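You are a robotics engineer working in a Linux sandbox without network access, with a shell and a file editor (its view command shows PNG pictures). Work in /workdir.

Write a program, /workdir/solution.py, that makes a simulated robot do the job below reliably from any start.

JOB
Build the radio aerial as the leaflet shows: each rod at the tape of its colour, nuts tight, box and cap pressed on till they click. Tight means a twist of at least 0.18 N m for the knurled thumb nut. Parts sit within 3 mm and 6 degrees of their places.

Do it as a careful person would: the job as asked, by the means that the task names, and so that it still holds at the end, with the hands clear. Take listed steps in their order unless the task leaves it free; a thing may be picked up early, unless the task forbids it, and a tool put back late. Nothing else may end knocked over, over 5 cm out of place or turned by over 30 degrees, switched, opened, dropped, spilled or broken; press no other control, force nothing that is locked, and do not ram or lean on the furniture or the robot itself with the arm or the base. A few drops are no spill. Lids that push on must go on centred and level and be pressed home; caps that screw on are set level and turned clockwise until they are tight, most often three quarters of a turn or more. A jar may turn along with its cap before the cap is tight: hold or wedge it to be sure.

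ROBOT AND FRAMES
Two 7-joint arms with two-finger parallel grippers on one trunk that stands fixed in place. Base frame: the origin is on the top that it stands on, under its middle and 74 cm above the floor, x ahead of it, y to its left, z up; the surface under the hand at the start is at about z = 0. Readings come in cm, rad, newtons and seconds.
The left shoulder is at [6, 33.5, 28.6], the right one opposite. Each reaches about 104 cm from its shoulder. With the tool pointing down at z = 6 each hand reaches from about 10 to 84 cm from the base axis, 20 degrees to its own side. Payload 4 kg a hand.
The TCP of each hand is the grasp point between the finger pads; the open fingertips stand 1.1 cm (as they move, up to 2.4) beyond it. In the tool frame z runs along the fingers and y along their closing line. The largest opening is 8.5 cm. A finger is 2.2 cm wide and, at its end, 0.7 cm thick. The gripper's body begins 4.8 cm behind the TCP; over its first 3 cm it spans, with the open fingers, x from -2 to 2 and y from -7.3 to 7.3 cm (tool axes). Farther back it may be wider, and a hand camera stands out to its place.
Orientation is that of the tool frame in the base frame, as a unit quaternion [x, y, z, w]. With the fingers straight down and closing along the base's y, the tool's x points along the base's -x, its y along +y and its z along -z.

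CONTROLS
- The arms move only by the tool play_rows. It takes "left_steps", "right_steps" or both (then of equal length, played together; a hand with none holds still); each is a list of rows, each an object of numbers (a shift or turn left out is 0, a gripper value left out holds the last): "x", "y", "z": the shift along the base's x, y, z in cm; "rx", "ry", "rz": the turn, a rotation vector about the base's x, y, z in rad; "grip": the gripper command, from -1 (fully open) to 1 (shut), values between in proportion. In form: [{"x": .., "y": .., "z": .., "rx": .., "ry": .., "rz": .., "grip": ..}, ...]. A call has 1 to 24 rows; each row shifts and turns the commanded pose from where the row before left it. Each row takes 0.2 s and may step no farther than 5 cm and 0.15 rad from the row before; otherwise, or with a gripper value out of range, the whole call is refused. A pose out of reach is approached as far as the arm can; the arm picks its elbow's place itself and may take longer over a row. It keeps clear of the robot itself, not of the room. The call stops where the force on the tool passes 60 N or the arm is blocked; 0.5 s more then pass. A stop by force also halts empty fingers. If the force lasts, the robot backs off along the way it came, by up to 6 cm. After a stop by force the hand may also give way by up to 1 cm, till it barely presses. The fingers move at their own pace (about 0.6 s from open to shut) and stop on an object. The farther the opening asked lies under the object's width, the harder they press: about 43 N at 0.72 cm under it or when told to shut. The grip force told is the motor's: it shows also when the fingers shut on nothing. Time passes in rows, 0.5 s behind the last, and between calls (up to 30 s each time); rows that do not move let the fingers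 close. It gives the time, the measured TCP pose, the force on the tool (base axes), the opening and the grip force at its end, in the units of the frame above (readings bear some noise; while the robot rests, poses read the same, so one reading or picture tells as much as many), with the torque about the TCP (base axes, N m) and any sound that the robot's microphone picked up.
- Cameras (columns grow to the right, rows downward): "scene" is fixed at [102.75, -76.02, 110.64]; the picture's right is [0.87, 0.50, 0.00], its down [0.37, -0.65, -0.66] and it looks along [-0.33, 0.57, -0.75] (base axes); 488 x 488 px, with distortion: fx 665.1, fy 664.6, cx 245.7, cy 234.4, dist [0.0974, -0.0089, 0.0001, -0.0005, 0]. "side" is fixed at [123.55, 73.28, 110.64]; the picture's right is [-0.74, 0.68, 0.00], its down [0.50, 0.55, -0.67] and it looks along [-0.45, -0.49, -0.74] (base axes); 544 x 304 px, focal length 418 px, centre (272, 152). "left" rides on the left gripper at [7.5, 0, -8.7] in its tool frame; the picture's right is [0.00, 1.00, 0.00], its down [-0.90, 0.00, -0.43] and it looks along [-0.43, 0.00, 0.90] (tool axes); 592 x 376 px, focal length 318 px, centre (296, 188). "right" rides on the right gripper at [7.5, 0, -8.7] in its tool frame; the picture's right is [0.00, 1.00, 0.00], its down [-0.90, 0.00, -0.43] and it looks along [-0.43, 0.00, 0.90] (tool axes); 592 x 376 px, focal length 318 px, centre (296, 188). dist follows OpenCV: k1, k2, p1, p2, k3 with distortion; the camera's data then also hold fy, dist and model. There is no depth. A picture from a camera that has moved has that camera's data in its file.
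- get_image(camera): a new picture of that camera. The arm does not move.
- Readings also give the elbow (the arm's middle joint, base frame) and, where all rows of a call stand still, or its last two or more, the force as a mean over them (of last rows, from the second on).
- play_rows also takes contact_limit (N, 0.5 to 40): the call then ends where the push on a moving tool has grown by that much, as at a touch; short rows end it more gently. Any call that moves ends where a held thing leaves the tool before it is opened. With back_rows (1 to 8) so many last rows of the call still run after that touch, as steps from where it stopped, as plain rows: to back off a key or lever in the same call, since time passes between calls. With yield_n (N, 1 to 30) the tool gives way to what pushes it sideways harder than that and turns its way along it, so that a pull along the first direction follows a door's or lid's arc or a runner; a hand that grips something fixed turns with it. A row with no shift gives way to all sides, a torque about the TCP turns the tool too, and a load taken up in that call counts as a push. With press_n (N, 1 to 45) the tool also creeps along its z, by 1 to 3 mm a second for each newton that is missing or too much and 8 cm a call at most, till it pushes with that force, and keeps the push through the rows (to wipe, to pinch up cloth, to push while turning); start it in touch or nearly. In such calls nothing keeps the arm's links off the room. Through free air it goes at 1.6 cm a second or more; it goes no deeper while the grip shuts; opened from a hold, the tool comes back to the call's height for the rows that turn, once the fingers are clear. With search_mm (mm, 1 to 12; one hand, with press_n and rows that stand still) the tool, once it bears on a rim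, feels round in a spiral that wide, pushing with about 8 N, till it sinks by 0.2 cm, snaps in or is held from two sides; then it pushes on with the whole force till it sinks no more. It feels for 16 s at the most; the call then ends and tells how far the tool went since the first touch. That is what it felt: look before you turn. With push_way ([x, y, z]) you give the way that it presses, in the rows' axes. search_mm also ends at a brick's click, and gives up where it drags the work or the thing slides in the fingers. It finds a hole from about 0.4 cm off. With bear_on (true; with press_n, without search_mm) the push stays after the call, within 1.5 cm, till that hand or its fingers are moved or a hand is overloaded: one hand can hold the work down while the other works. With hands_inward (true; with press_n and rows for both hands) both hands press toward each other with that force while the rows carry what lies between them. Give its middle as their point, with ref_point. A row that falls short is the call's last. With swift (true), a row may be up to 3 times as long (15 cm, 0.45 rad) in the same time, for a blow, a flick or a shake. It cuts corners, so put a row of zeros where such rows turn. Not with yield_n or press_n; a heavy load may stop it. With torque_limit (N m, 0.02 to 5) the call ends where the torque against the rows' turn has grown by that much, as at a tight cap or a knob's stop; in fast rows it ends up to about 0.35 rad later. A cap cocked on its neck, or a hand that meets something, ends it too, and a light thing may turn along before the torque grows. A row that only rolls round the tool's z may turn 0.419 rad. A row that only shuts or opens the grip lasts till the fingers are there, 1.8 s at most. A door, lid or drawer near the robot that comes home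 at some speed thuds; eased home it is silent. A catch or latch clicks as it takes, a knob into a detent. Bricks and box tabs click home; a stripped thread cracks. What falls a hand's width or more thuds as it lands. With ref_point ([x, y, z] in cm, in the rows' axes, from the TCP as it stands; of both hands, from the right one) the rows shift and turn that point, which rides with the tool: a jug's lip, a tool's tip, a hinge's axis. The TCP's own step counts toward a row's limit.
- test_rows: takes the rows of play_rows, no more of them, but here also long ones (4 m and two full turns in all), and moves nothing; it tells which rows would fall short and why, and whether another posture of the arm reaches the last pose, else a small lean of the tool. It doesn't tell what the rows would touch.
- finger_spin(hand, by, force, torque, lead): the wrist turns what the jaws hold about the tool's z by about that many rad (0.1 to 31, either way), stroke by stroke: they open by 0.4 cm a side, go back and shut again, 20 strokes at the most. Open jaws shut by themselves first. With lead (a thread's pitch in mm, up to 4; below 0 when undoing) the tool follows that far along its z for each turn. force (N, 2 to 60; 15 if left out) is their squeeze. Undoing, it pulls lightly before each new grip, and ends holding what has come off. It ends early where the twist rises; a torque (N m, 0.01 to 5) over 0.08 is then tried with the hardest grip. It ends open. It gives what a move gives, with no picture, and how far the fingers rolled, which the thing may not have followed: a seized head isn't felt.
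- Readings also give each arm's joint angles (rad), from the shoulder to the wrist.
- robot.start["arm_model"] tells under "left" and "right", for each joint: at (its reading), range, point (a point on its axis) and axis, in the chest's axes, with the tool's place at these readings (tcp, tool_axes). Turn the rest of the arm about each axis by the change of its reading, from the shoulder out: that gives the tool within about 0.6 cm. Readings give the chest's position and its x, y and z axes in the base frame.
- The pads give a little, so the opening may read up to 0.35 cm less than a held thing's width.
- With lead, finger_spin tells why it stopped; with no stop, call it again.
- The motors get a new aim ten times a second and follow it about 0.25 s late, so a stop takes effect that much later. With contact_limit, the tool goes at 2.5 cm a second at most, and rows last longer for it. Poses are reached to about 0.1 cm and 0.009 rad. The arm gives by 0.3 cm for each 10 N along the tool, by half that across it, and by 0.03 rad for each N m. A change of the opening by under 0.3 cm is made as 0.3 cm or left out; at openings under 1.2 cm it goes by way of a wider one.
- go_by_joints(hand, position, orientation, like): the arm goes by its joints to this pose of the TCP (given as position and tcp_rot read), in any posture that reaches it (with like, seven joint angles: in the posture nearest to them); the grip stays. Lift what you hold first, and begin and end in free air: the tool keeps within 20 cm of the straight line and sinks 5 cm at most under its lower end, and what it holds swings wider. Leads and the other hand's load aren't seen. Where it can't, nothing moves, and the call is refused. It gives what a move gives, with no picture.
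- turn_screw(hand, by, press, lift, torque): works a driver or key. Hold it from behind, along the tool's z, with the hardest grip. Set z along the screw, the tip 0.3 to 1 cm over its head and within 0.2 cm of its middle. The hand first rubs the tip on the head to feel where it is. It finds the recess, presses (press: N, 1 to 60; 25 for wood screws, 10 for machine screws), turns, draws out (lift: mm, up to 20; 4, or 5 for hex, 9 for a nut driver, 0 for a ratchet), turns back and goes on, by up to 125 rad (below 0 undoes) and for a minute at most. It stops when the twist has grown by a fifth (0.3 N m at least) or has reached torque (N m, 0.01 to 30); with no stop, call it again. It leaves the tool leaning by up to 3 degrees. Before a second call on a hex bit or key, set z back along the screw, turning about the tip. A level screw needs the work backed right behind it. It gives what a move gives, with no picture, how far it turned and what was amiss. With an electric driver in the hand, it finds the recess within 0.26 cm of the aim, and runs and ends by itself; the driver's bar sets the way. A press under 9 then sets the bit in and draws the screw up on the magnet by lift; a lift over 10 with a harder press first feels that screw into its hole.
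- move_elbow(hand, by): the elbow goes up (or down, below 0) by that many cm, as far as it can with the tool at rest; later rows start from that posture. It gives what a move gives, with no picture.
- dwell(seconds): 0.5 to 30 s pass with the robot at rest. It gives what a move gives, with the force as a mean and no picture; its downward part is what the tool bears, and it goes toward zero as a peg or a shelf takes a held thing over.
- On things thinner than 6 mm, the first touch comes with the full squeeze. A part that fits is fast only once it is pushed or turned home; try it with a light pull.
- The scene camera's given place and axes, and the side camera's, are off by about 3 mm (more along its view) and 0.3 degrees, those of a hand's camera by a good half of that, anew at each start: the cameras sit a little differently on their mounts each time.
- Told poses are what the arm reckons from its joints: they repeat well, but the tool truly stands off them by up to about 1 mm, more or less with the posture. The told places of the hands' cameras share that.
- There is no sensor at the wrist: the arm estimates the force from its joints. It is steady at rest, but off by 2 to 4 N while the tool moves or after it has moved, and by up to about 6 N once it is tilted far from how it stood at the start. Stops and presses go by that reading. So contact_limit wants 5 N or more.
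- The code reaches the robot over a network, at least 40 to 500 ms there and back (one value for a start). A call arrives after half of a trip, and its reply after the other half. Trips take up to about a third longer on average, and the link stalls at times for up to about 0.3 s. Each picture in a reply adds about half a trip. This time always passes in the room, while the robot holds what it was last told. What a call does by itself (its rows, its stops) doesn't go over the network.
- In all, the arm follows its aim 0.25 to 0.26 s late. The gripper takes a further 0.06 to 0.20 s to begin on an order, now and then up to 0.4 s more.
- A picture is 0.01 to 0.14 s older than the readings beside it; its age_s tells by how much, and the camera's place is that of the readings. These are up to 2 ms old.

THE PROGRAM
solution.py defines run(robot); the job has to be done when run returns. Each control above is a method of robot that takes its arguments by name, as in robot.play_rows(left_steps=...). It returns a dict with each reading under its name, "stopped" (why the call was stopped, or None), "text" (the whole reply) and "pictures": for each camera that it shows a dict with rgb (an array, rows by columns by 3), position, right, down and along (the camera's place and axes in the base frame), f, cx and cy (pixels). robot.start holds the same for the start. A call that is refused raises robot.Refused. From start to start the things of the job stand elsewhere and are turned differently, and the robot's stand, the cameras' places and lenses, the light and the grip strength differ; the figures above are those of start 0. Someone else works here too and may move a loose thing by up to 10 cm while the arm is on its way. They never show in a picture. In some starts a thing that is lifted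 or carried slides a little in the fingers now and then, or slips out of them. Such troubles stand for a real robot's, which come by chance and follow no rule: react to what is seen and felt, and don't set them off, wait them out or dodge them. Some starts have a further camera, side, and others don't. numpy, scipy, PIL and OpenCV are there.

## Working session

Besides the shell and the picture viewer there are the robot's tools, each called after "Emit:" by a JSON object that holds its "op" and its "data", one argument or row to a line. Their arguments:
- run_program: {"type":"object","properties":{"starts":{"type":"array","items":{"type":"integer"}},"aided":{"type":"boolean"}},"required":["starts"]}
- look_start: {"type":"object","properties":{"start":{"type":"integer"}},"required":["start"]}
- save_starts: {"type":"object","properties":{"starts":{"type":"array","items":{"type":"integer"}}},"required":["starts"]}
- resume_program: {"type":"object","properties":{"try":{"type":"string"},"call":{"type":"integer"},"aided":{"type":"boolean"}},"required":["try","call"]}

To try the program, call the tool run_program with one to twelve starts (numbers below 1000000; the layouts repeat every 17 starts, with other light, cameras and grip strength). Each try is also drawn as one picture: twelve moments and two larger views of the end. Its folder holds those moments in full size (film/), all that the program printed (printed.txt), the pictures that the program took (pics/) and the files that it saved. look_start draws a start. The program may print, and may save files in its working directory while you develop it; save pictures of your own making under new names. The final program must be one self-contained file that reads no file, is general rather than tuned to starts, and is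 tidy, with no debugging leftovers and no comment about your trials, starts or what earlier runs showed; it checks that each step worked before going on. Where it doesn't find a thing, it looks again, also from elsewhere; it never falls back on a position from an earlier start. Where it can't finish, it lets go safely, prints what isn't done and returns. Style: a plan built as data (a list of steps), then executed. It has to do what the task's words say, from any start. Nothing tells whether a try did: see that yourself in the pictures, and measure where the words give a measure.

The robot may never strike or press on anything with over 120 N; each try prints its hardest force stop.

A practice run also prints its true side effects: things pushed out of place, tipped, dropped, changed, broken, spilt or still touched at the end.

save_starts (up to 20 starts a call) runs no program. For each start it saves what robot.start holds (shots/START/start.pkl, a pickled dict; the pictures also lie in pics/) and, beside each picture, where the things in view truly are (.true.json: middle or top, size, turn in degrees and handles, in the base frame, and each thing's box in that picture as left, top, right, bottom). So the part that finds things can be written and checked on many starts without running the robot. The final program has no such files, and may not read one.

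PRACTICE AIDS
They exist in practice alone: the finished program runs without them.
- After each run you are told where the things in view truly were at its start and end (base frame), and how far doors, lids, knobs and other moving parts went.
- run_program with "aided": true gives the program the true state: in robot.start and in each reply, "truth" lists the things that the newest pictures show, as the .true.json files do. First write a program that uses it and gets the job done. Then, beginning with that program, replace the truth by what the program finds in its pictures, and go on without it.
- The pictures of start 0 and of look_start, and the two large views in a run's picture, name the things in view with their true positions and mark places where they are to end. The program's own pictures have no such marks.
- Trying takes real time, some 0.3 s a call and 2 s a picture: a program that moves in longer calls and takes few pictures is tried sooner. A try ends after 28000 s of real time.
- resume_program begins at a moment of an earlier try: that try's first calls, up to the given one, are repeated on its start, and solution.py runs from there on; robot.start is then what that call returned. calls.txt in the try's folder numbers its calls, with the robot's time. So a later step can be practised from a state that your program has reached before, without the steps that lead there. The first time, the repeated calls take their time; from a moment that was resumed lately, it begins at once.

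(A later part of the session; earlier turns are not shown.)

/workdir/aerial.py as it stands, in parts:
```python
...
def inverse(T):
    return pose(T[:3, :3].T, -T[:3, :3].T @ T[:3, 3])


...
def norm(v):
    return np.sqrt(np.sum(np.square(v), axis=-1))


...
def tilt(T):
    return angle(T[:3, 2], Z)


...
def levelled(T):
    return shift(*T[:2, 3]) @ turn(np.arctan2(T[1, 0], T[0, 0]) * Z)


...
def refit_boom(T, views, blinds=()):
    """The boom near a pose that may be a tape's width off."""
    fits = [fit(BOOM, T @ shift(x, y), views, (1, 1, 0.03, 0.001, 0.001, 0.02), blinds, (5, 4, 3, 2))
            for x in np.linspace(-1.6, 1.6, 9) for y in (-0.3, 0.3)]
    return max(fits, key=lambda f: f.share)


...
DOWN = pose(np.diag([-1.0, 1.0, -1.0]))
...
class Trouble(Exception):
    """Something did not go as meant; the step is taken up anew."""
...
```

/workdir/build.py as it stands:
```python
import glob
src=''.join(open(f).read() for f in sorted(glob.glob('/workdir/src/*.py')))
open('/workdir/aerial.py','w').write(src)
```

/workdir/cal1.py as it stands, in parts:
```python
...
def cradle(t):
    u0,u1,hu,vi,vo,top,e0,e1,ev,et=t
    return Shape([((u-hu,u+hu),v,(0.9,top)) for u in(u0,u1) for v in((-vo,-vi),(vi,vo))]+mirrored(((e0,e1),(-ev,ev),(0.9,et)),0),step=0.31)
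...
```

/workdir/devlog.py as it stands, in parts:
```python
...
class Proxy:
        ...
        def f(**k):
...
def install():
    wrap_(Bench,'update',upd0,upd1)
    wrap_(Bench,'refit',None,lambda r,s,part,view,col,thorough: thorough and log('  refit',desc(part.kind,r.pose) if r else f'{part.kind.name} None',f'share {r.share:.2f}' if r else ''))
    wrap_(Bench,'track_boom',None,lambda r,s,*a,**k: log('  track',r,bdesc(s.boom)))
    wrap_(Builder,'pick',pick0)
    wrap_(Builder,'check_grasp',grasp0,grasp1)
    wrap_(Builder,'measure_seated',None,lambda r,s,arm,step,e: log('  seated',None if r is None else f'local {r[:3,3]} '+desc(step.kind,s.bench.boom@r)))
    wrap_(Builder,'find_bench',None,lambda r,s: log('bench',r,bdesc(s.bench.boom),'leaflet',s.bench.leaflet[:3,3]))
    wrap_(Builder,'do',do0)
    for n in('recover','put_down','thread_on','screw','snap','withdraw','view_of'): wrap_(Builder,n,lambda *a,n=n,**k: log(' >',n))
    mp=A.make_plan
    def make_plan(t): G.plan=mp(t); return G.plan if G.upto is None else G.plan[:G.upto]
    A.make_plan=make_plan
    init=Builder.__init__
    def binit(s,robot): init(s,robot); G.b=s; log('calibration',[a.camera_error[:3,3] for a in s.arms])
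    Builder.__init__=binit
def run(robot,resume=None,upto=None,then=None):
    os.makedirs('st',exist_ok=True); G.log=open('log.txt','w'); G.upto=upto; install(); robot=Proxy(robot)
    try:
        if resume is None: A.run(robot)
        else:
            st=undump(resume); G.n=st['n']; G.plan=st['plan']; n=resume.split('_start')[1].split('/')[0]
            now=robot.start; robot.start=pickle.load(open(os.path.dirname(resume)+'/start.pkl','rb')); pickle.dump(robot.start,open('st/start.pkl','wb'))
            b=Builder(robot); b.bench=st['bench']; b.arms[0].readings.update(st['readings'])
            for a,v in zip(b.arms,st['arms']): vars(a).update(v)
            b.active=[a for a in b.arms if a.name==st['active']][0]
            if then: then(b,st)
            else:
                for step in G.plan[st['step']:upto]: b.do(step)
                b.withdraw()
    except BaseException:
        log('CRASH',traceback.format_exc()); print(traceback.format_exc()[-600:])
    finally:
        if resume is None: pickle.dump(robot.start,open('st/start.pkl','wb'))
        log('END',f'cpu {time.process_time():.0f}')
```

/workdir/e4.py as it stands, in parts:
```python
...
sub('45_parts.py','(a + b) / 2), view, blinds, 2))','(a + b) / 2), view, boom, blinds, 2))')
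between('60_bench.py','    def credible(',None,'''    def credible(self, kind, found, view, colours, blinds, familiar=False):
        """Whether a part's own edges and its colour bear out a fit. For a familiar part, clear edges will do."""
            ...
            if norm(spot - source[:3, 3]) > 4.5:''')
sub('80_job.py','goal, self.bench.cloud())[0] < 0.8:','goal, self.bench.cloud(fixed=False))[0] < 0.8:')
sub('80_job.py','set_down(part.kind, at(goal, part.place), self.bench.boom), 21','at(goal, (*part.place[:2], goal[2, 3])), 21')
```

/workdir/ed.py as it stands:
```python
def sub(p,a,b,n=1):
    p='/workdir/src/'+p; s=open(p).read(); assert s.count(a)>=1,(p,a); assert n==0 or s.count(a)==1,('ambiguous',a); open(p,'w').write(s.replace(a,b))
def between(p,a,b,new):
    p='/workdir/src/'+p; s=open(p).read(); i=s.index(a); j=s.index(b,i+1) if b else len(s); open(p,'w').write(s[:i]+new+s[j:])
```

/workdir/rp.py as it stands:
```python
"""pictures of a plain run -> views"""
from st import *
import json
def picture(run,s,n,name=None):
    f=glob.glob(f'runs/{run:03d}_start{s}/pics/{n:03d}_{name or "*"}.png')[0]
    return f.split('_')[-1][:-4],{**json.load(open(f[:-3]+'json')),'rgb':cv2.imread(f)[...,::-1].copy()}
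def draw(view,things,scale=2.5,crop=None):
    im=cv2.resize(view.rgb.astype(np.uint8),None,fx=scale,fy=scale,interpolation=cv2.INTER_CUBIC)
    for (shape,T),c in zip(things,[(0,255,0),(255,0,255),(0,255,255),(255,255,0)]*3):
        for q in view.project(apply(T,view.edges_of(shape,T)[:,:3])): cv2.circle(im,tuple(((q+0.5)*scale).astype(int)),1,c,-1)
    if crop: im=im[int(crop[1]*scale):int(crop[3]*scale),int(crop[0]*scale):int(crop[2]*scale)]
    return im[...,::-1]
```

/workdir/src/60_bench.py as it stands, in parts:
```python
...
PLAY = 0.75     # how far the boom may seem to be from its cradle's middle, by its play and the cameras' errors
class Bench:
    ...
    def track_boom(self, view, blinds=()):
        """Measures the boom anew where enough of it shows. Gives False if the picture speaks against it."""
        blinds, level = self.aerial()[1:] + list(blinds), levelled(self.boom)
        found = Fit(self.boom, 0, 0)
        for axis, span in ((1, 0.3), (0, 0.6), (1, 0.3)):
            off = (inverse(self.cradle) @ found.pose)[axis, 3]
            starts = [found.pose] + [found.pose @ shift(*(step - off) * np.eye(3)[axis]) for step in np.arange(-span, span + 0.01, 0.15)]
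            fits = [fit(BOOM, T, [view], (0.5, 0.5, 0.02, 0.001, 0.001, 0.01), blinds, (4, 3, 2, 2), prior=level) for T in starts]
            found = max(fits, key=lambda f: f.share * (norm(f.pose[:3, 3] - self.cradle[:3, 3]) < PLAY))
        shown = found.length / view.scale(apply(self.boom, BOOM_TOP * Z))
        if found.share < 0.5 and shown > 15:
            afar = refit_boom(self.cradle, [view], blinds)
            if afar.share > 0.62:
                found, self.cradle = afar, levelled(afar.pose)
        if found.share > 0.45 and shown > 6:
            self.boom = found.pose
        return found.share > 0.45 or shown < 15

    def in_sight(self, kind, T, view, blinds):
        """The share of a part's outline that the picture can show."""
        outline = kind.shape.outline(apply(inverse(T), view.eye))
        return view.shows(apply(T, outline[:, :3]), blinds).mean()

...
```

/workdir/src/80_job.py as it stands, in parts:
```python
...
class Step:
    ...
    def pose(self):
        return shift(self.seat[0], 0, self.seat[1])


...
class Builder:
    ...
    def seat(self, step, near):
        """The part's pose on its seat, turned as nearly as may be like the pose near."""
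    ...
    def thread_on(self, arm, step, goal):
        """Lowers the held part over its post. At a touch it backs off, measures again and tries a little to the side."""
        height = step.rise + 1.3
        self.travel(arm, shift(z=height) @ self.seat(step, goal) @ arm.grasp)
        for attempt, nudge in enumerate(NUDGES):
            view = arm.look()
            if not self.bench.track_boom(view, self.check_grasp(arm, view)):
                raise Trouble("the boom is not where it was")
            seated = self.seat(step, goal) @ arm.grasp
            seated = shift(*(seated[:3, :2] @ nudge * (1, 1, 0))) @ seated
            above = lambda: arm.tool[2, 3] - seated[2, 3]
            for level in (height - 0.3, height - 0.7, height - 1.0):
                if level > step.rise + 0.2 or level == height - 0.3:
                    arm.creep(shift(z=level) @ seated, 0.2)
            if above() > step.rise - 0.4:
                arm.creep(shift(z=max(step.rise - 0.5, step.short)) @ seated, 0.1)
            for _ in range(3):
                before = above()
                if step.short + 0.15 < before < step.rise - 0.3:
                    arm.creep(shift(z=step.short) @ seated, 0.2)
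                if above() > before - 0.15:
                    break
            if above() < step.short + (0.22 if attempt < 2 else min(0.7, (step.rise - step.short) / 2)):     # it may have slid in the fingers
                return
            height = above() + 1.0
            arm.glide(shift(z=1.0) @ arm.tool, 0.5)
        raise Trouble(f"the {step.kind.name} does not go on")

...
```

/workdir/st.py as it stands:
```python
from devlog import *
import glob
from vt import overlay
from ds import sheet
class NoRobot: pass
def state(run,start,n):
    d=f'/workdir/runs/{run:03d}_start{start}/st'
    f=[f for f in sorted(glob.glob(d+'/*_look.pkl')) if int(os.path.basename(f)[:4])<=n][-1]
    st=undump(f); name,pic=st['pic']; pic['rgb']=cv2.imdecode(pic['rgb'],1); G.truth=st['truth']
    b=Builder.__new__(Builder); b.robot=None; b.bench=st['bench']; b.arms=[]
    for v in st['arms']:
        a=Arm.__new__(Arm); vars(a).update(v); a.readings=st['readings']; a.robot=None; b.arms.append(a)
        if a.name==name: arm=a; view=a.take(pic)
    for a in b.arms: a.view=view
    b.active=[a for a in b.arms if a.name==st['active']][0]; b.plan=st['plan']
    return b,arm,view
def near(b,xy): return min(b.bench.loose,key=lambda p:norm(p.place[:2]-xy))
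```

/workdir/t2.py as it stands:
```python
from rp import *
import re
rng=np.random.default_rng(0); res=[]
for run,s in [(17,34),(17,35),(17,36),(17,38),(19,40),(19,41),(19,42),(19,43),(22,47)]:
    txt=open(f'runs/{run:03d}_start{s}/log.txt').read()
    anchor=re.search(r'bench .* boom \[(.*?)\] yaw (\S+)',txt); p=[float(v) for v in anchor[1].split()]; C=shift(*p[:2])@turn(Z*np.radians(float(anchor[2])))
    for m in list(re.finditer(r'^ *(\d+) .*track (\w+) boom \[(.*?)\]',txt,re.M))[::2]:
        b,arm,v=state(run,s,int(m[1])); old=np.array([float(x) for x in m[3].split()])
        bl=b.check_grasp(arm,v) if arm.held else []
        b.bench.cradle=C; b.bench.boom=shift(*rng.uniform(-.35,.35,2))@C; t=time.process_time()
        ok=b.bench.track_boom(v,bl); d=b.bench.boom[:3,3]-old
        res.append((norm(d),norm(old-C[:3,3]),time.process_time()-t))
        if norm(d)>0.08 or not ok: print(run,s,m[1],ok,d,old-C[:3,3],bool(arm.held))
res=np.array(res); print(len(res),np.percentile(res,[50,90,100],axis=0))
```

View /workdir/view/a.png

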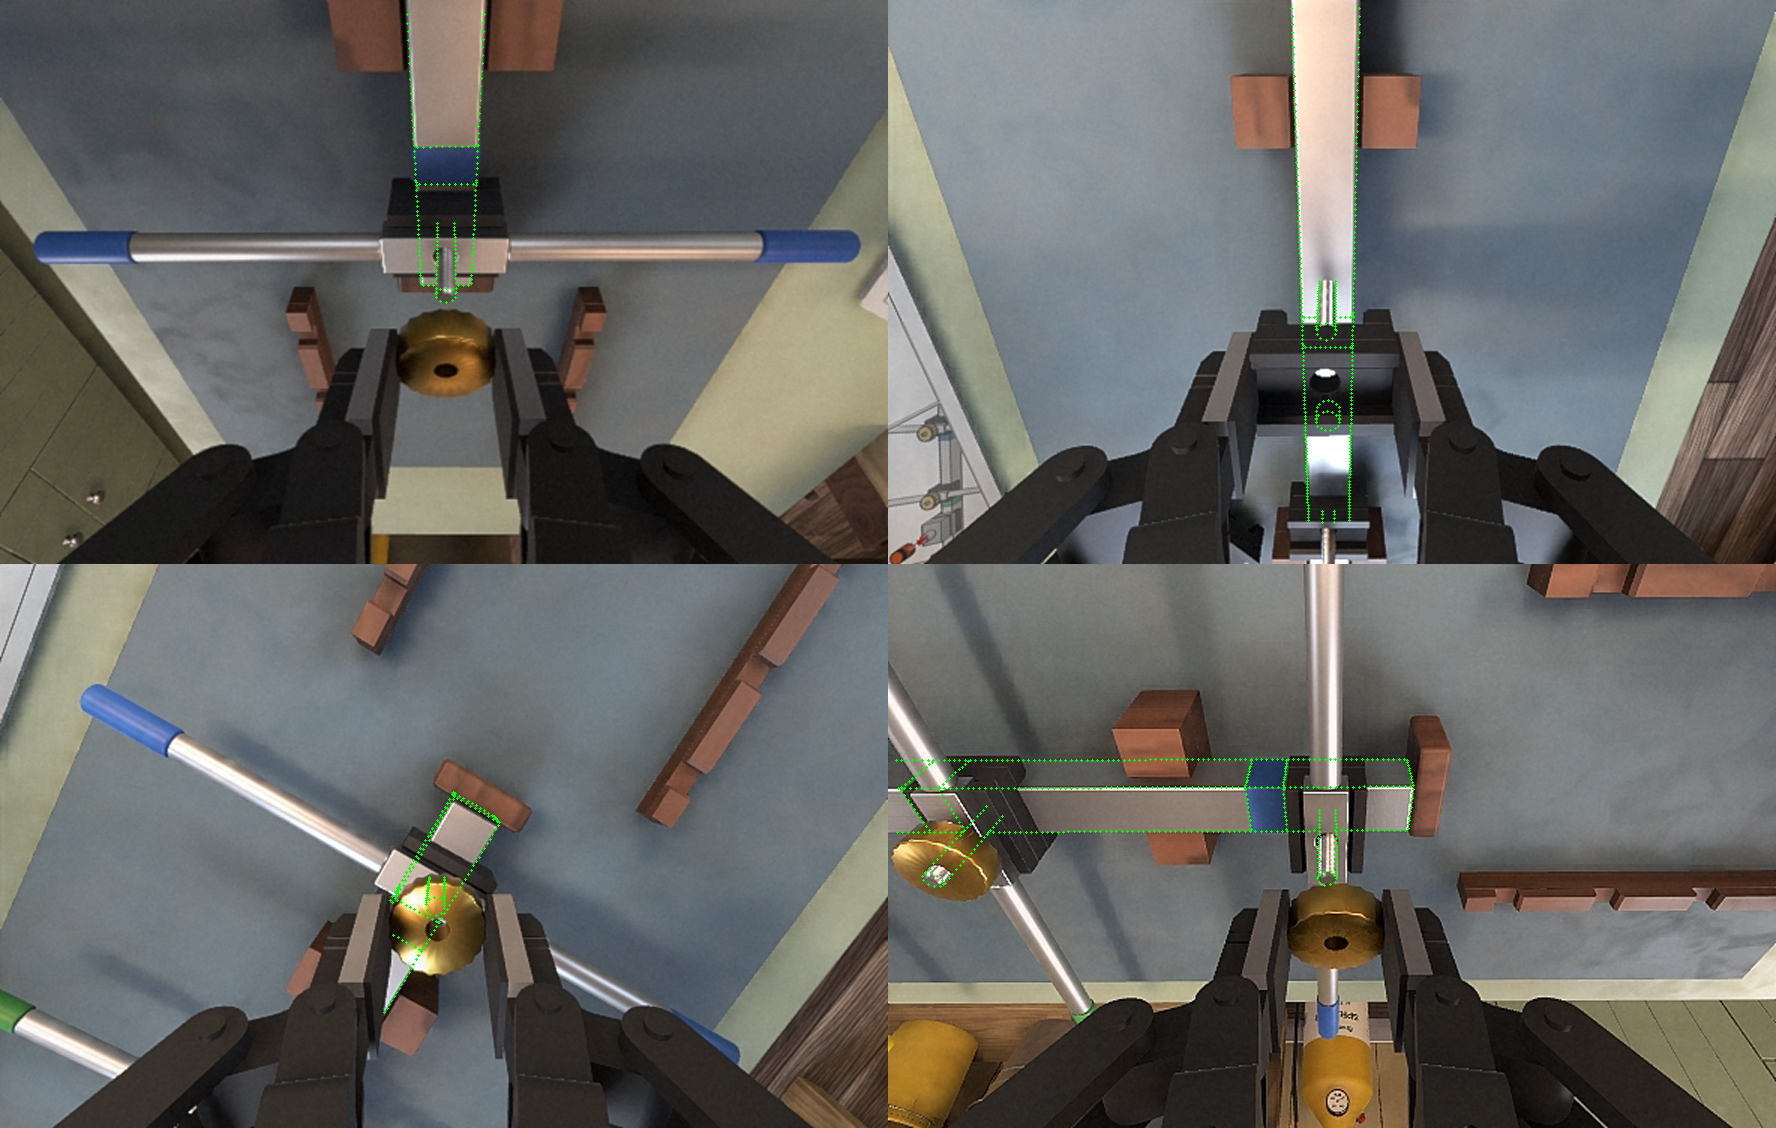

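```bash
cd /workdir && cat > e.py <<'E'
from ed import *
between('60_bench.py','''            found = max(fits, key=lambda f: f.share * (norm''','''    def in_sight(''','''            found = max(fits, key=lambda f: f.share - 0.2 * abs((inverse(level) @ f.pose)[0, 3])
                        - (norm(f.pose[:3, 3] - self.cradle[:3, 3]) > PLAY))
        much_shows = found.length > 0.9 * view.focal[0]
        if found.share < 0.5 and much_shows:
            afar = refit_boom(self.cradle, [view], blinds)
            if afar.share > 0.62:
                found, self.cradle = afar, levelled(afar.pose)
        if found.share > 0.45 and found.length > 0.35 * view.focal[0]:
            self.boom = found.pose
        return found.share > 0.45 or not much_shows

''')
sub('80_job.py','''            seated = self.seat(step, goal) @ arm.grasp
''','''            seated = self.seat(step, goal) @ arm.grasp
            if tilt(seated @ DOWN) > 0.55:
                raise Trouble(f"the {step.kind.name} has turned in the fingers")
''')
E
python3 e.py && python3 build.py; python3 t2.py; cat stress.py
```

```text
17 35 80 True [0.138 0.133 0.002] [-0.41  0.01  0.  ] True
17 35 386 True [-0.162  0.157 -0.001] [-0.1   0.06 -0.  ] True
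17 35 395 True [-0.263  0.052 -0.002] [-0.1   0.06 -0.  ] True
17 36 33 True [ 0.002  0.094 -0.015] [0.01 0.07 0.01] True
17 38 384 True [-0.013 -0.149  0.024] [-0.1   0.09 -0.01] True
19 41 113 True [-0.08  -0.077  0.002] [-0.03  0.    0.  ] True
19 42 78 True [0.004 0.361 0.012] [ 0.1  -0.07 -0.01] True
19 42 89 True [0.011 0.285 0.01 ] [ 0.07 -0.01 -0.01] True
19 42 453 True [-0.    -0.231 -0.003] [-0.04  0.38 -0.  ] True
19 42 462 True [-0.002 -0.234 -0.003] [0.02 0.42 0.  ] True
19 42 474 True [-0.01  -0.248 -0.003] [0.04 0.43 0.  ] True
19 42 486 True [-0.004 -0.237 -0.004] [0.05 0.41 0.  ] True
19 42 519 True [-0.015 -0.231  0.003] [0.02 0.42 0.  ] True
19 42 580 True [ 0.001 -0.137  0.003] [ 0.01  0.33 -0.  ] True
22 47 78 True [-0.004  0.08  -0.002] [ 0.01  0.2  -0.  ] True
126 [[0.006 0.137 0.479]
 [0.103 0.352 1.32 ]
 [0.361 0.433 1.68 ]]
"""Dev only: drops parts at random points of their carry."""
from devlog import *
def setup(chance,noscrew=True,seed=0):
    rng=np.random.default_rng(seed+int(os.getcwd().split('start')[-1])); done=set(); S=type('S',(),{})(); S.step=None
    do=Builder.do
    def do2(self,step):
        S.step=step
        try: return do(self,step)
        except LookupError as e:
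            log('GAVE UP',step.name,e); print('GAVE UP',step.name,e)
            if step.kind.name in('saddle','rod','box'): raise
    Builder.do=do2
    travel=Builder.travel
    def travel2(self,arm,T):
        if arm.held and S.step not in done:
            done.add(S.step)
            if rng.random()<chance[arm.held.kind.name]:
                play=arm.play
                def play2(rows,**k):
                    del arm.play
                    n=int(rng.uniform(0.05,0.8)*len(rows)); log('DROP',arm.held.kind.name,n,'of',len(rows))
                    g=float(1-2*(arm.opening+0.7)/WIDEST)
                    return play(rows[:n]+[{**r,'grip':g} for r in rows[n:n+2]])
                arm.play=play2
        return travel(self,arm,T)
    Builder.travel=travel2
    if noscrew: Builder.screw=lambda self,step: None
```

```bash
cd /workdir && python3 - <<'E'
s=open('devlog.py').read()
s=s.replace("b.bench=st['bench']; b.arms[0]","b.bench=st['bench']; b.bench.cradle=getattr(b.bench,'cradle',levelled(b.bench.boom)); b.arms[0]")
s=s.replace("'withdraw','view_of'","'withdraw','view_of','drag'")
open('devlog.py','w').write(s)
E
for s in 44 45 41 42 43; do echo == $s; grep -n "STEP\|DROP\|GAVE" runs/019_start$s/log.txt | cut -d: -f2 | cut -c1-70 | tail -9; grep "TROUBLE" runs/019_start$s/log.txt | tail -19 | head -5 | cut -c1-120; done
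```

```text
== 44
  20   36.0 ==== STEP saddle at the red tape cpu 30
  31   76.8 DROP saddle 2 of 12
  91  191.2 ==== STEP saddle at the yellow tape cpu 49
 120  257.9 ==== STEP saddle at the green tape cpu 69
 142  294.8 ==== STEP saddle at the blue tape cpu 72
 198  546.9 GAVE UP saddle at the blue tape no hand can take the saddl
  32   78.7 TROUBLE the saddle slipped out of the fingers @ check_hold < follow < travel
  95  196.2 TROUBLE no hand can take the saddle @ advance < do < do2
  99  212.3 TROUBLE no hand can take the saddle @ advance < do < do2
 147  305.8 TROUBLE no hand can take the saddle @ advance < do < do2
 150  320.1 TROUBLE no hand can take the saddle @ advance < do < do2
== 45
 249  478.9 ==== STEP blue rod cpu 93
 271  513.7 ==== STEP thumb nut on the red rod cpu 94
 292  549.5 ==== STEP thumb nut on the yellow rod cpu 96
 313  580.1 ==== STEP thumb nut on the green rod cpu 99
 334  612.6 ==== STEP thumb nut on the blue rod cpu 101
 347  635.6 DROP nut 19 of 25
 373  678.0 ==== STEP feed box cpu 106
 386  701.4 DROP box 15 of 24
 446  885.4 GAVE UP feed box no hand can take the box
 141  269.5 TROUBLE the rod slipped out of the fingers @ check_hold < follow < travel
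 224  440.7 TROUBLE the rod slipped out of the fingers @ check_hold < follow < travel
 348  641.6 TROUBLE the nut slipped out of the fingers @ check_hold < follow < travel
 387  705.9 TROUBLE the box slipped out of the fingers @ check_hold < follow < travel
 394  713.3 TROUBLE the box is not where it was @ inspect < advance < do
== 41
  21   41.6 ==== STEP saddle at the red tape cpu 45
  42  105.9 ==== STEP saddle at the yellow tape cpu 48
  84  181.9 ==== STEP saddle at the green tape cpu 54
  97  208.0 DROP saddle 11 of 17
 121  251.6 ==== STEP saddle at the blue tape cpu 64
 146  296.9 ==== STEP red rod cpu 73
 169  349.0 DROP rod 13 of 31
 374  773.4 GAVE UP red rod the rod slipped out of the fingers
  98  212.5 TROUBLE the saddle slipped out of the fingers @ check_hold < follow < travel
 150  301.7 TROUBLE the rod is not where it was @ inspect < advance < do
 170  351.7 TROUBLE the rod slipped out of the fingers @ check_hold < follow < travel
 182  369.1 TROUBLE the rod lies otherwise than it seemed @ pick < g < advance
 191  382.4 TROUBLE the rod lies otherwise than it seemed @ pick < g < advance
== 42
 314  522.1 ==== STEP thumb nut on the red rod cpu 72
 327  542.6 DROP nut 10 of 14
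 350  576.4 ==== STEP thumb nut on the yellow rod cpu 78
 371  607.1 ==== STEP thumb nut on the green rod cpu 81
 392  637.9 ==== STEP thumb nut on the blue rod cpu 84
 427  728.0 DROP nut 5 of 24
 529  861.4 ==== STEP feed box cpu 133
 542  884.2 DROP box 2 of 23
 602  977.7 ==== STEP weather cap cpu 141
 133  242.8 TROUBLE the rod slipped out of the fingers @ check_hold < follow < travel
 141  254.7 TROUBLE the rod is not where it was @ inspect < advance < do
 149  267.7 TROUBLE the rod lies otherwise than it seemed @ pick < g < advance
 159  287.1 TROUBLE the rod lies otherwise than it seemed @ pick < g < advance
 168  302.3 TROUBLE the rod lies otherwise than it seemed @ pick < g < advance
== 43
 434  789.1 ==== STEP thumb nut on the yellow rod cpu 95
 446  806.4 DROP nut 0 of 14
 469  843.6 ==== STEP thumb nut on the green rod cpu 99
 482  868.6 DROP nut 14 of 19
 521  935.4 ==== STEP thumb nut on the blue rod cpu 105
 583 1027.3 GAVE UP thumb nut on the blue rod no loose nut is to be se
 583 1027.3 ==== STEP feed box cpu 110
 652 1152.5 ==== STEP weather cap cpu 120
 664 1171.7 DROP cap 9 of 23
  79  153.9 TROUBLE the saddle does not go on @ thread_on < g < mount
 122  230.5 TROUBLE the saddle slipped out of the fingers @ check_hold < follow < travel
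 171  320.4 TROUBLE the saddle is not where it was @ pick < g < advance
 184  347.7 TROUBLE the saddle slipped out of the fingers @ check_hold < follow < glide
 251  468.0 TROUBLE the rod slipped out of the fingers @ check_hold < follow < travel
```

```bash
cd /workdir && ./mk "resume='/workdir/runs/019_start44/st/0142_step.pkl',upto=4"
```

```text
(no output)
```

Emit:
{"op": "resume_program", "data": {
  "try": "019_start44",
  "call": 142,
  "aided": true
}}

```text
start 44: the program ran to its end; ended at 634 s after 105 calls; force stops 1, the hardest at 60 N; side effects: none; picture: runs/023_start44/film.png
truly, at the start (base frame, cm): rod saddle middle [53.4, -15.0, 2.0], turned -89.0 degrees; red-tipped rod middle [58.0, 43.0, 2.6], turned 90.0 degrees; rod saddle middle [76.4, -16.1, 1.3], turned 157.0 degrees; yellow-tipped rod middle [58.0, 33.4, 2.6], turned 90.0 degrees; rod saddle middle [52.9, 5.4, 2.0], turned -90.0 degrees; green-tipped rod middle [58.0, 47.8, 2.6], turned 90.0 degrees; rod saddle middle [50.5, 11.3, 2.0], turned 132.0 degrees; blue-tipped rod middle [58.0, 38.2, 2.6], turned 90.0 degrees; knurled thumb nut middle [75.0, -27.3, 0.9], turned 96.0 degrees; knurled thumb nut middle [63.6, -23.1, 1.6], turned 176.0 degrees; knurled thumb nut middle [59.0, -24.3, 1.6], turned -107.0 degrees; knurled thumb nut middle [44.6, -21.8, 1.6], turned 90.0 degrees; feed box middle [50.3, -34.4, 2.7], turned 12.0 degrees; weather cap middle [61.3, -34.2, 1.9], turned 55.0 degrees; aerial leaflet middle [28.7, 16.7, 13.3], turned 91.0 degrees; aerial boom middle [58.0, 8.0, 5.3], turned 90.0 degrees
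truly, at the end (base frame, cm): rod saddle middle [57.9, 0.9, 4.8], turned -90.0 degrees; red-tipped rod middle [58.0, 43.0, 2.6], turned 90.0 degrees; rod saddle middle [57.9, -8.9, 4.8], turned 90.0 degrees; yellow-tipped rod middle [58.0, 33.4, 2.6], turned 90.0 degrees; rod saddle middle [50.5, 0.5, 2.7], turned -15.0 degrees; green-tipped rod middle [58.0, 47.8, 2.6], turned 90.0 degrees; rod saddle middle [58.0, 13.0, 4.8], turned 90.0 degrees; blue-tipped rod middle [58.0, 38.2, 2.6], turned 90.0 degrees; knurled thumb nut middle [75.0, -27.3, 0.9], turned 96.0 degrees; knurled thumb nut middle [63.6, -23.1, 1.6], turned 176.0 degrees; knurled thumb nut middle [59.0, -24.3, 1.6], turned -107.0 degrees; knurled thumb nut middle [44.6, -21.8, 1.6], turned 90.0 degrees; feed box middle [50.2, -34.4, 2.7], turned 12.0 degrees; weather cap middle [61.3, -34.2, 1.9], turned 55.0 degrees; aerial boom middle [58.0, 8.0, 5.3], turned 90.0 degrees; aerial board middle [58.0, 8.0, 2.1], turned 90.0 degrees
Traceback (most recent call last):
  File "/workdir/devlog.py", line 111, in run
    for step in G.plan[st['step']:upto]: b.do(step)
                                         ~~~~^^^^^^
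  File "/workdir/devlog.py", line 61, in g
    r=f(*a,**k)
  File "/workdir/aerial.py", line 1931, in do
    raise LookupError(str(trouble))
LookupError: None
```

```bash
cd /workdir && ./L 23 44 142 175 c | cut -c1-200; ./L 23 44 175 400 | grep -v "refit\|moved" | cut -c1-150 | head -50; ls runs/023_start44/film
```

```text
 142    0.0 calibration [array([0.02, 0.01, 0.07]), array([ 0.19, -0.08,  0.11])]
 142    0.0 ==== STEP saddle at the blue tape cpu 1
 144  302.1    . play_r r 24  p [58.16  3.01 13.44] F [-1.1, -0.6, -0.4] w 4.64 g 0.0 q7 0.925  
 145  305.0    . play_r r 10  p [58.26 -0.85 14.24] F [-0.7, 0.0, -0.7] w 4.64 g 0.1 q7 2.086  
 146  306.2    . play_r r 1  p [58.27 -0.83 14.24] F [-0.7, -0.1, -0.7] w 6.05 g 0.0 q7 2.084  
 147  306.2   refit saddle [54.04 -0.24  2.19] yaw 142 tilt 90  (err [ 0.04 -0.04 -0.01] true yaw 52.0 tilt 90) share 0.78
 147  306.2  > drag
 148  319.2    . play_r r 1  p [58.26 -0.83 14.24] F [-0.7, 0.0, -0.8] w 0.0 g 39.1 q7 2.084  
 150  321.7    . play_r r 6  p [53.92 -0.23 11.43] F [-0.9, -0.2, -0.6] w 0.0 g 39.2 q7 2.569  
 151  324.9    . play_r r 12 {'contact_limit': 6.0} p [53.99 -0.19  6.54] F [-1.5, 0.3, 1.1] w 0.0 g 38.9 q7 2.539  
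 152  327.8    . play_r r 10 {'contact_limit': 6.0} p [53.9  -0.16  5.88] F [-1.5, -2.0, 1.3] w 0.0 g 38.6 q7 2.534 STOP stopped in row 10 (right hand): the force on the tool changed by as much as was
 153  330.3    . play_r r 14 {'press_n': 8.0, 'push_way': [0, 0, -1]} p [51.77  0.73  5.95] F [-1.8, -1.1, 0.6] w 0.0 g 39.1 q7 2.468 STOP stopped in row 9 (right hand): the force on the tool passed i
 154  332.0    . play_r r 4  p [51.71  0.71 11.05] F [-1.5, -1.3, -1.3] w 0.0 g 39.4 q7 2.506  
 156  334.6    . play_r r 6  p [53.79  1.15 14.31] F [-2.3, -0.9, -0.1] w 0.0 g 39.3 q7 2.0  
 157  336.3    . play_r r 1  p [53.78  1.15 14.28] F [-2.3, -1.0, 0.0] w 5.96 g 0.1 q7 2.0  
 158  336.3   refit saddle None 
 158  336.3   - gone saddle [49.42  1.68  2.19] yaw 142 tilt 90  (err [-4.48  1.78 -0.01] true yaw 53.0 tilt 90)
 158  336.3   + new saddle [54.02 -0.16  2.2 ] yaw -129 tilt 90  (err [ 0.12 -0.06 -0.  ] true yaw 53.0 tilt 90)
 158  336.3 TROUBLE the saddle is not where it was @ inspect < advance < do
 158  336.3  > recover
 160  344.2    . play_r r 11  p [58.47 -8.04 11.23] F [-1.9, 1.1, -0.7] w 5.96 g 0.0 q7 1.628  
 161  344.2   refit saddle [54.03 -0.19  2.2 ] yaw -78 tilt 90  (err [ 0.13 -0.09 -0.  ] true yaw 53.0 tilt 90) share 0.81
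 161  344.2 TROUBLE no hand can take the saddle @ advance < do < g
 161  344.2  > recover
 162  357.7    . play_r r 3  p [58.45 -8.06 13.08] F [-3.3, -0.4, -1.6] w 5.96 g 0.0 q7 1.623  
 164  363.5    . play_r r 22  p [49.64  1.22 14.38] F [-1.7, -1.1, -1.0] w 5.96 g 0.0 q7 -0.951  
 165  363.5   refit saddle [54.02 -0.19  2.19] yaw -46 tilt 90  (err [ 0.12 -0.09 -0.01] true yaw 53.0 tilt 90) share 0.78
 165  363.5  > drag
 166  378.9    . play_r r 14  p [ 44.04 -50.71  37.95] F [-3.1, 0.7, 0.7] w 5.96 g 0.1 q7 1.499  
 167  380.4    . play_r l 1  p [44.37 50.71 37.96] F [0.8, 0.1, -0.6] w 0.0 g 34.8 q7 1.758  
 169  384.4    . play_r l 14  p [54.12 -0.14 11.25] F [0.0, 0.2, 0.4] w 0.0 g 34.8 q7 2.262  
 170  387.4    . play_r l 11 {'contact_limit': 6.0} p [54.1  -0.11  6.45] F [1.4, 1.4, 0.0] w 0.0 g 35.3 q7 2.248  
 171  389.7    . play_r l 10 {'contact_limit': 6.0} p [54.11 -0.15  5.89] F [0.6, 1.2, 1.0] w 0.0 g 35.4 q7 2.251 STOP stopped in row 7 (left hand): the force on the tool changed by as much as was ask
 172  393.4    . play_r l 14 {'press_n': 8.0, 'push_way': [0, 0, -1]} p [49.5   1.79  5.44] F [0.5, 1.5, -0.6] w 0.0 g 35.1 q7 2.183  
 173  395.1    . play_r l 4  p [49.54  1.87 10.39] F [0.4, 0.2, -0.9] w 0.0 g 35.0 q7 2.21  
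 175  400.0    . play_r l 18  p [49.51  1.67 13.15] F [1.4, 0.2, -0.3] w 0.0 g 34.7 q7 0.288  
 177  401.5   - gone saddle [49.4   1.73  2.19] yaw -46 tilt 90  (err [-4.5   1.83 -0.01] true yaw 52.0 tilt 90)
 177  401.5   + new saddle [53.7  -0.07  2.2 ] yaw -121 tilt 90  (err [-0.2   0.03 -0.  ] true yaw 52.0 tilt 90)
 177  401.5 TROUBLE the saddle is not where it was @ inspect < advance < do
 177  401.5  > recover
 180  407.7 TROUBLE no hand can take the saddle @ advance < do < g
 180  407.7  > recover
 183  419.6  > drag
 196  461.6   - gone saddle [49.1   1.82  2.2 ] yaw -123 tilt 90  (err [-4.6   2.12 -0.  ] true yaw 49.0 tilt 90)
 196  461.6   + new saddle [53.74 -0.29  2.19] yaw 105 tilt 90  (err [ 0.04  0.01 -0.01] true yaw 49.0 tilt 90)
 196  461.6 TROUBLE the saddle is not where it was @ inspect < advance < do
 196  461.6  > recover
 199  468.0 TROUBLE no hand can take the saddle @ advance < do < g
 199  468.0  > recover
 202  480.9  > drag
 214  521.1   - gone saddle [49.13  1.6   2.19] yaw -115 tilt 90  (err [-4.47  2.   -0.01] true yaw 47.0 tilt 90)
 214  521.1   + new saddle [53.42 -0.41  2.2 ] yaw -99 tilt 90  (err [-0.18 -0.01  0.  ] true yaw 47.0 tilt 90)
 214  521.1 TROUBLE the saddle is not where it was @ inspect < advance < do
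 214  521.1  > recover
 217  527.6 TROUBLE no hand can take the saddle @ advance < do < g
 217  527.6  > recover
 220  539.7  > drag
 233  581.6   - gone saddle [48.79  1.52  2.2 ] yaw -105 tilt 90  (err [-4.81  1.92 -0.  ] true yaw 47.0 tilt 90)
 233  581.6   + new saddle [53.68 -0.41  2.19] yaw -133 tilt 90  (err [ 0.08 -0.01 -0.01] true yaw 47.0 tilt 90)
 233  581.6 TROUBLE the saddle is not where it was @ inspect < advance < do
 233  581.6  > recover
 236  588.5 TROUBLE no hand can take the saddle @ advance < do < g
 236  588.5  > recover
 239  601.0  > drag
 247  633.8 CRASH Traceback (most recent call last):
 247  633.8 END cpu 140
00_0s.png
01_32s.png
02_77s.png
03_96s.png
04_124s.png
05_157s.png
06_207s.png
07_261s.png
08_336s.png
09_400s.png
10_526s.png
11_634s.png
```

```bash
cd /workdir && cat > t5.py <<'E'
from rp import *
ims=[]
for run,s,n in [(23,44,147),(23,44,165),(19,45,405),(19,45,420),(19,43,500),(19,43,530)]:
    b,arm,v=state(run,s,n); ims.append(draw(v,[],1.25))
    print([(t['name'][-6:],t['centre'],t['yaw'],t['tilt']) for t in G.truth if ('box' in t['name'] and s==45) or ('nut' in t['name'] and s==43)])
cv2.imwrite('view/a.png',np.vstack([np.hstack(ims[i:i+2]) for i in (0,2,4)]))
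E
python3 t5.py
```

```text
[]
[]
[('ed box', [52.0, -5.7, 3.0], 98.0, 123)]
[('ed box', [52.0, -5.7, 3.0], 98.0, 123)]
[('mb nut', [68.5, -4.3, 1.6], -22.0, 0), ('mb nut', [58.6, 13.1, 6.0], -17.0, 128), ('mb nut', [57.9, 1.1, 7.6], 162.0, 0), ('mb nut', [57.9, 11.1, 7.6], 134.0, 0)]
[('mb nut', [57.9, 23.1, 7.6], -17.0, 0), ('mb nut', [58.6, 13.1, 6.0], -17.0, 129), ('mb nut', [57.9, 1.1, 7.6], 162.0, 0), ('mb nut', [57.9, 11.1, 7.6], 134.0, 0)]
```

View /workdir/view/a.png

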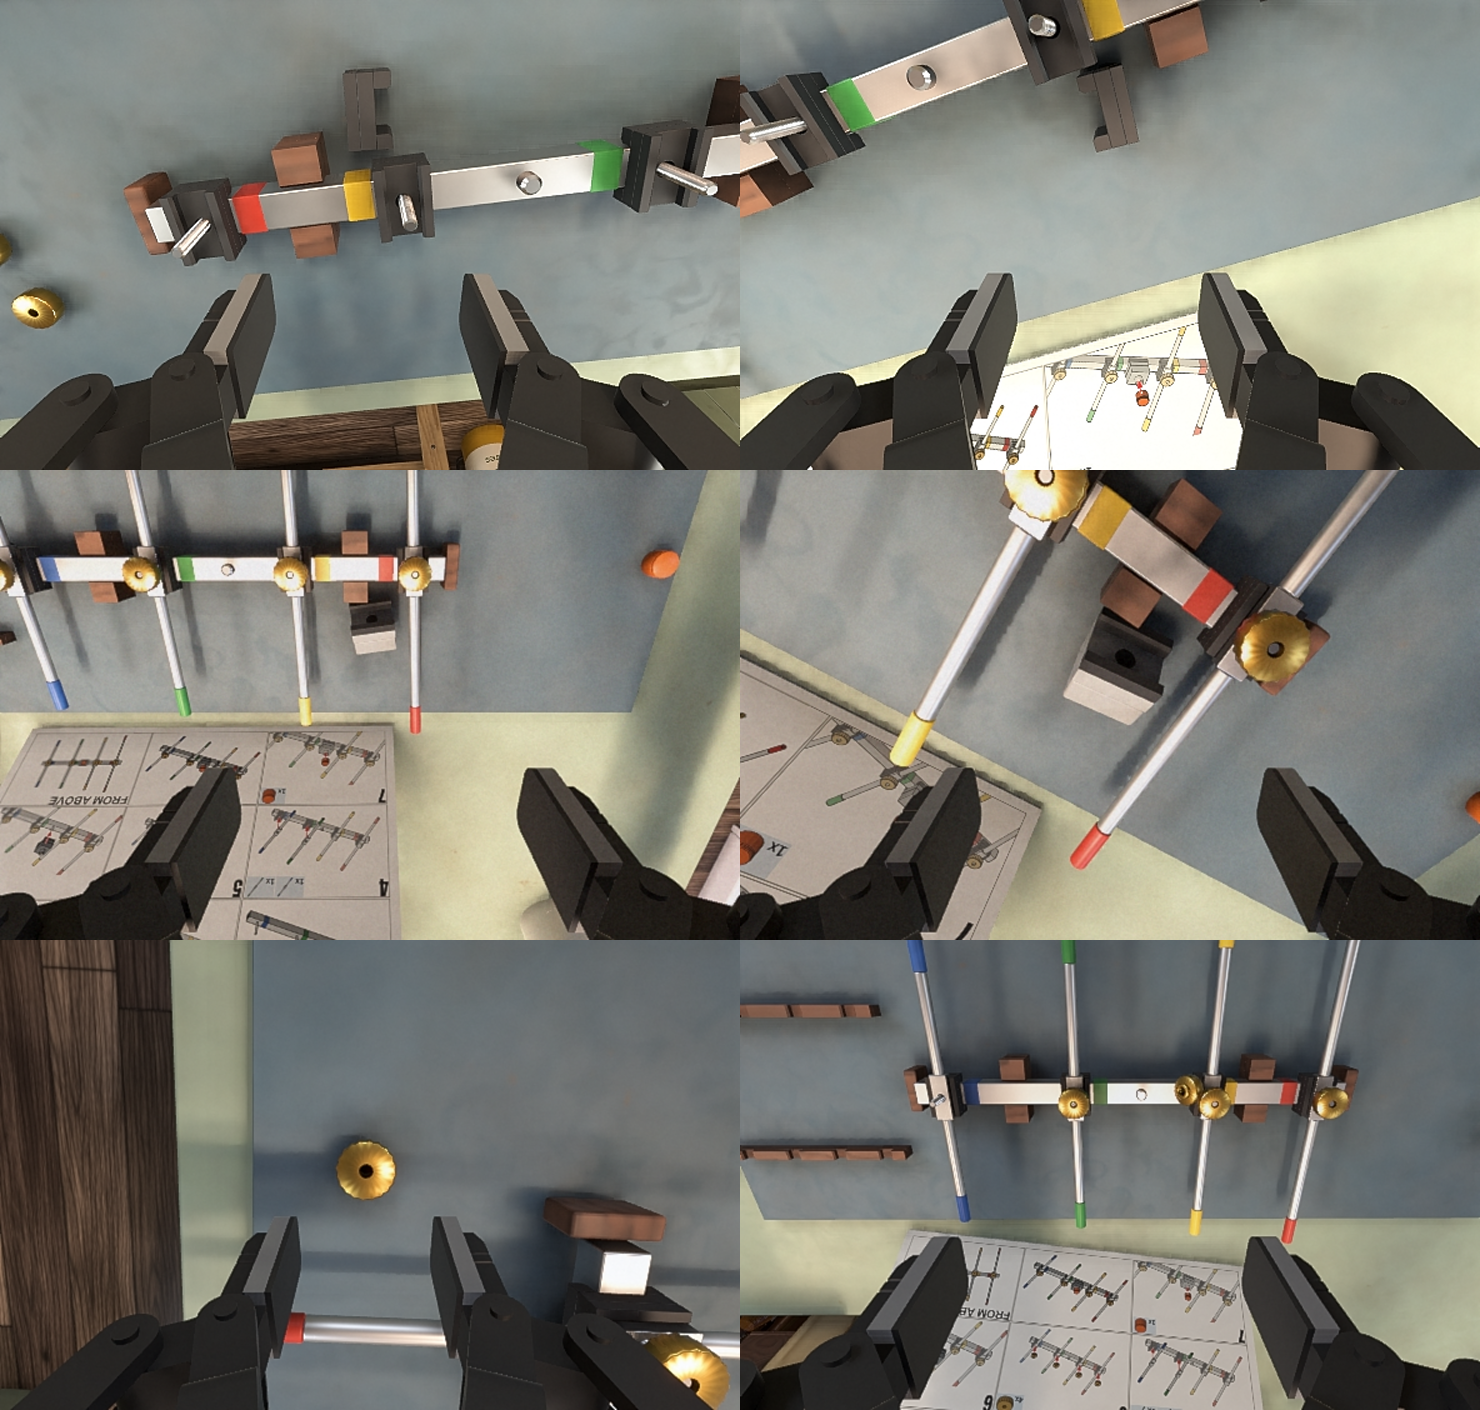

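```bash
cd /workdir && for f in runs/0{0,1,2}*/log.txt; do if ! grep -q DROP $f; then grep -H -B1 "slipped" $f | grep -v "^--" | sed 's/runs\///; s/\/log.txt//' | cut -c1-190; fi; done | head -60; ls runs/*/log.txt | wc -l
```

```text
013_start3-  80  178.1    . play_r r 16  p [52.03 -1.25 12.07] F [-0.4, -1.2, 0.0] w 0.0 q7 0.777 STOP stopped in row 10 (right hand): the held thing left the tool; the commanded pose is now
013_start3:  80  178.1 TROUBLE the saddle slipped out of the fingers @ check_hold < follow < travel
013_start3- 136  286.7    . play_r r 5  p [58.07  0.17  8.08] F [2.6, -1.5, 1.1] w 0.0 q7 2.541 STOP stopped in row 5 (right hand): the held thing left the tool; the commanded pose is now th
013_start3: 136  286.7 TROUBLE the saddle slipped out of the fingers @ check_hold < follow < glide
014_start21- 177  337.1    . play_r l 24  p [58.06 41.14 14.88] F [-0.9, 1.1, 0.9] w 0.0 q7 2.806 STOP stopped in row 4 (left hand): the held thing left the tool; the commanded pose is now t
014_start21: 177  337.1 TROUBLE the rod slipped out of the fingers @ check_hold < follow < travel
014_start21- 245  444.2    . play_r l 18  p [57.95 35.91 14.93] F [-1.0, -1.2, -0.7] w 0.0 q7 2.693 STOP stopped in row 8 (left hand): the held thing left the tool; the commanded pose is now
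014_start21: 245  444.2 TROUBLE the rod slipped out of the fingers @ check_hold < follow < travel
014_start24- 231  428.0    . play_r l 18  p [80.99 21.12 14.86] F [-0.5, -1.6, -1.5] w 0.0 q7 0.929 STOP stopped in row 4 (left hand): the held thing left the tool; the commanded pose is now
014_start24: 231  428.0 TROUBLE the rod slipped out of the fingers @ check_hold < follow < travel
014_start28- 100  198.0    . play_r r 13  p [67.83  5.91 11.87] F [-0.2, -0.3, -0.9] w 0.0 q7 2.704 STOP stopped in row 9 (right hand): the held thing left the tool; the commanded pose is no
014_start28: 100  198.0 TROUBLE the saddle slipped out of the fingers @ check_hold < follow < travel
015_start28- 100  194.6    . play_r r 13  p [67.97  5.81 12.01] F [1.1, -1.8, -1.8] w 3.26 g 0.1 q7 2.71 STOP stopped in row 9 (right hand): the held thing left the tool; the commanded pose 
015_start28: 100  194.6 TROUBLE the saddle slipped out of the fingers @ check_hold < follow < travel
017_start38- 209  369.5    . play_r l 4  p [58.05 47.22  7.63] F [-0.3, -1.8, 0.7] w 0.96 g 0.1 q7 -0.03 STOP stopped in row 4 (left hand): the held thing left the tool; the commanded pose i
017_start38: 209  369.5 TROUBLE the rod slipped out of the fingers @ check_hold < follow < glide
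34grep: runs/00*/log.txt: No such file or directory
grep: runs/00*/log.txt: No such file or directory
```

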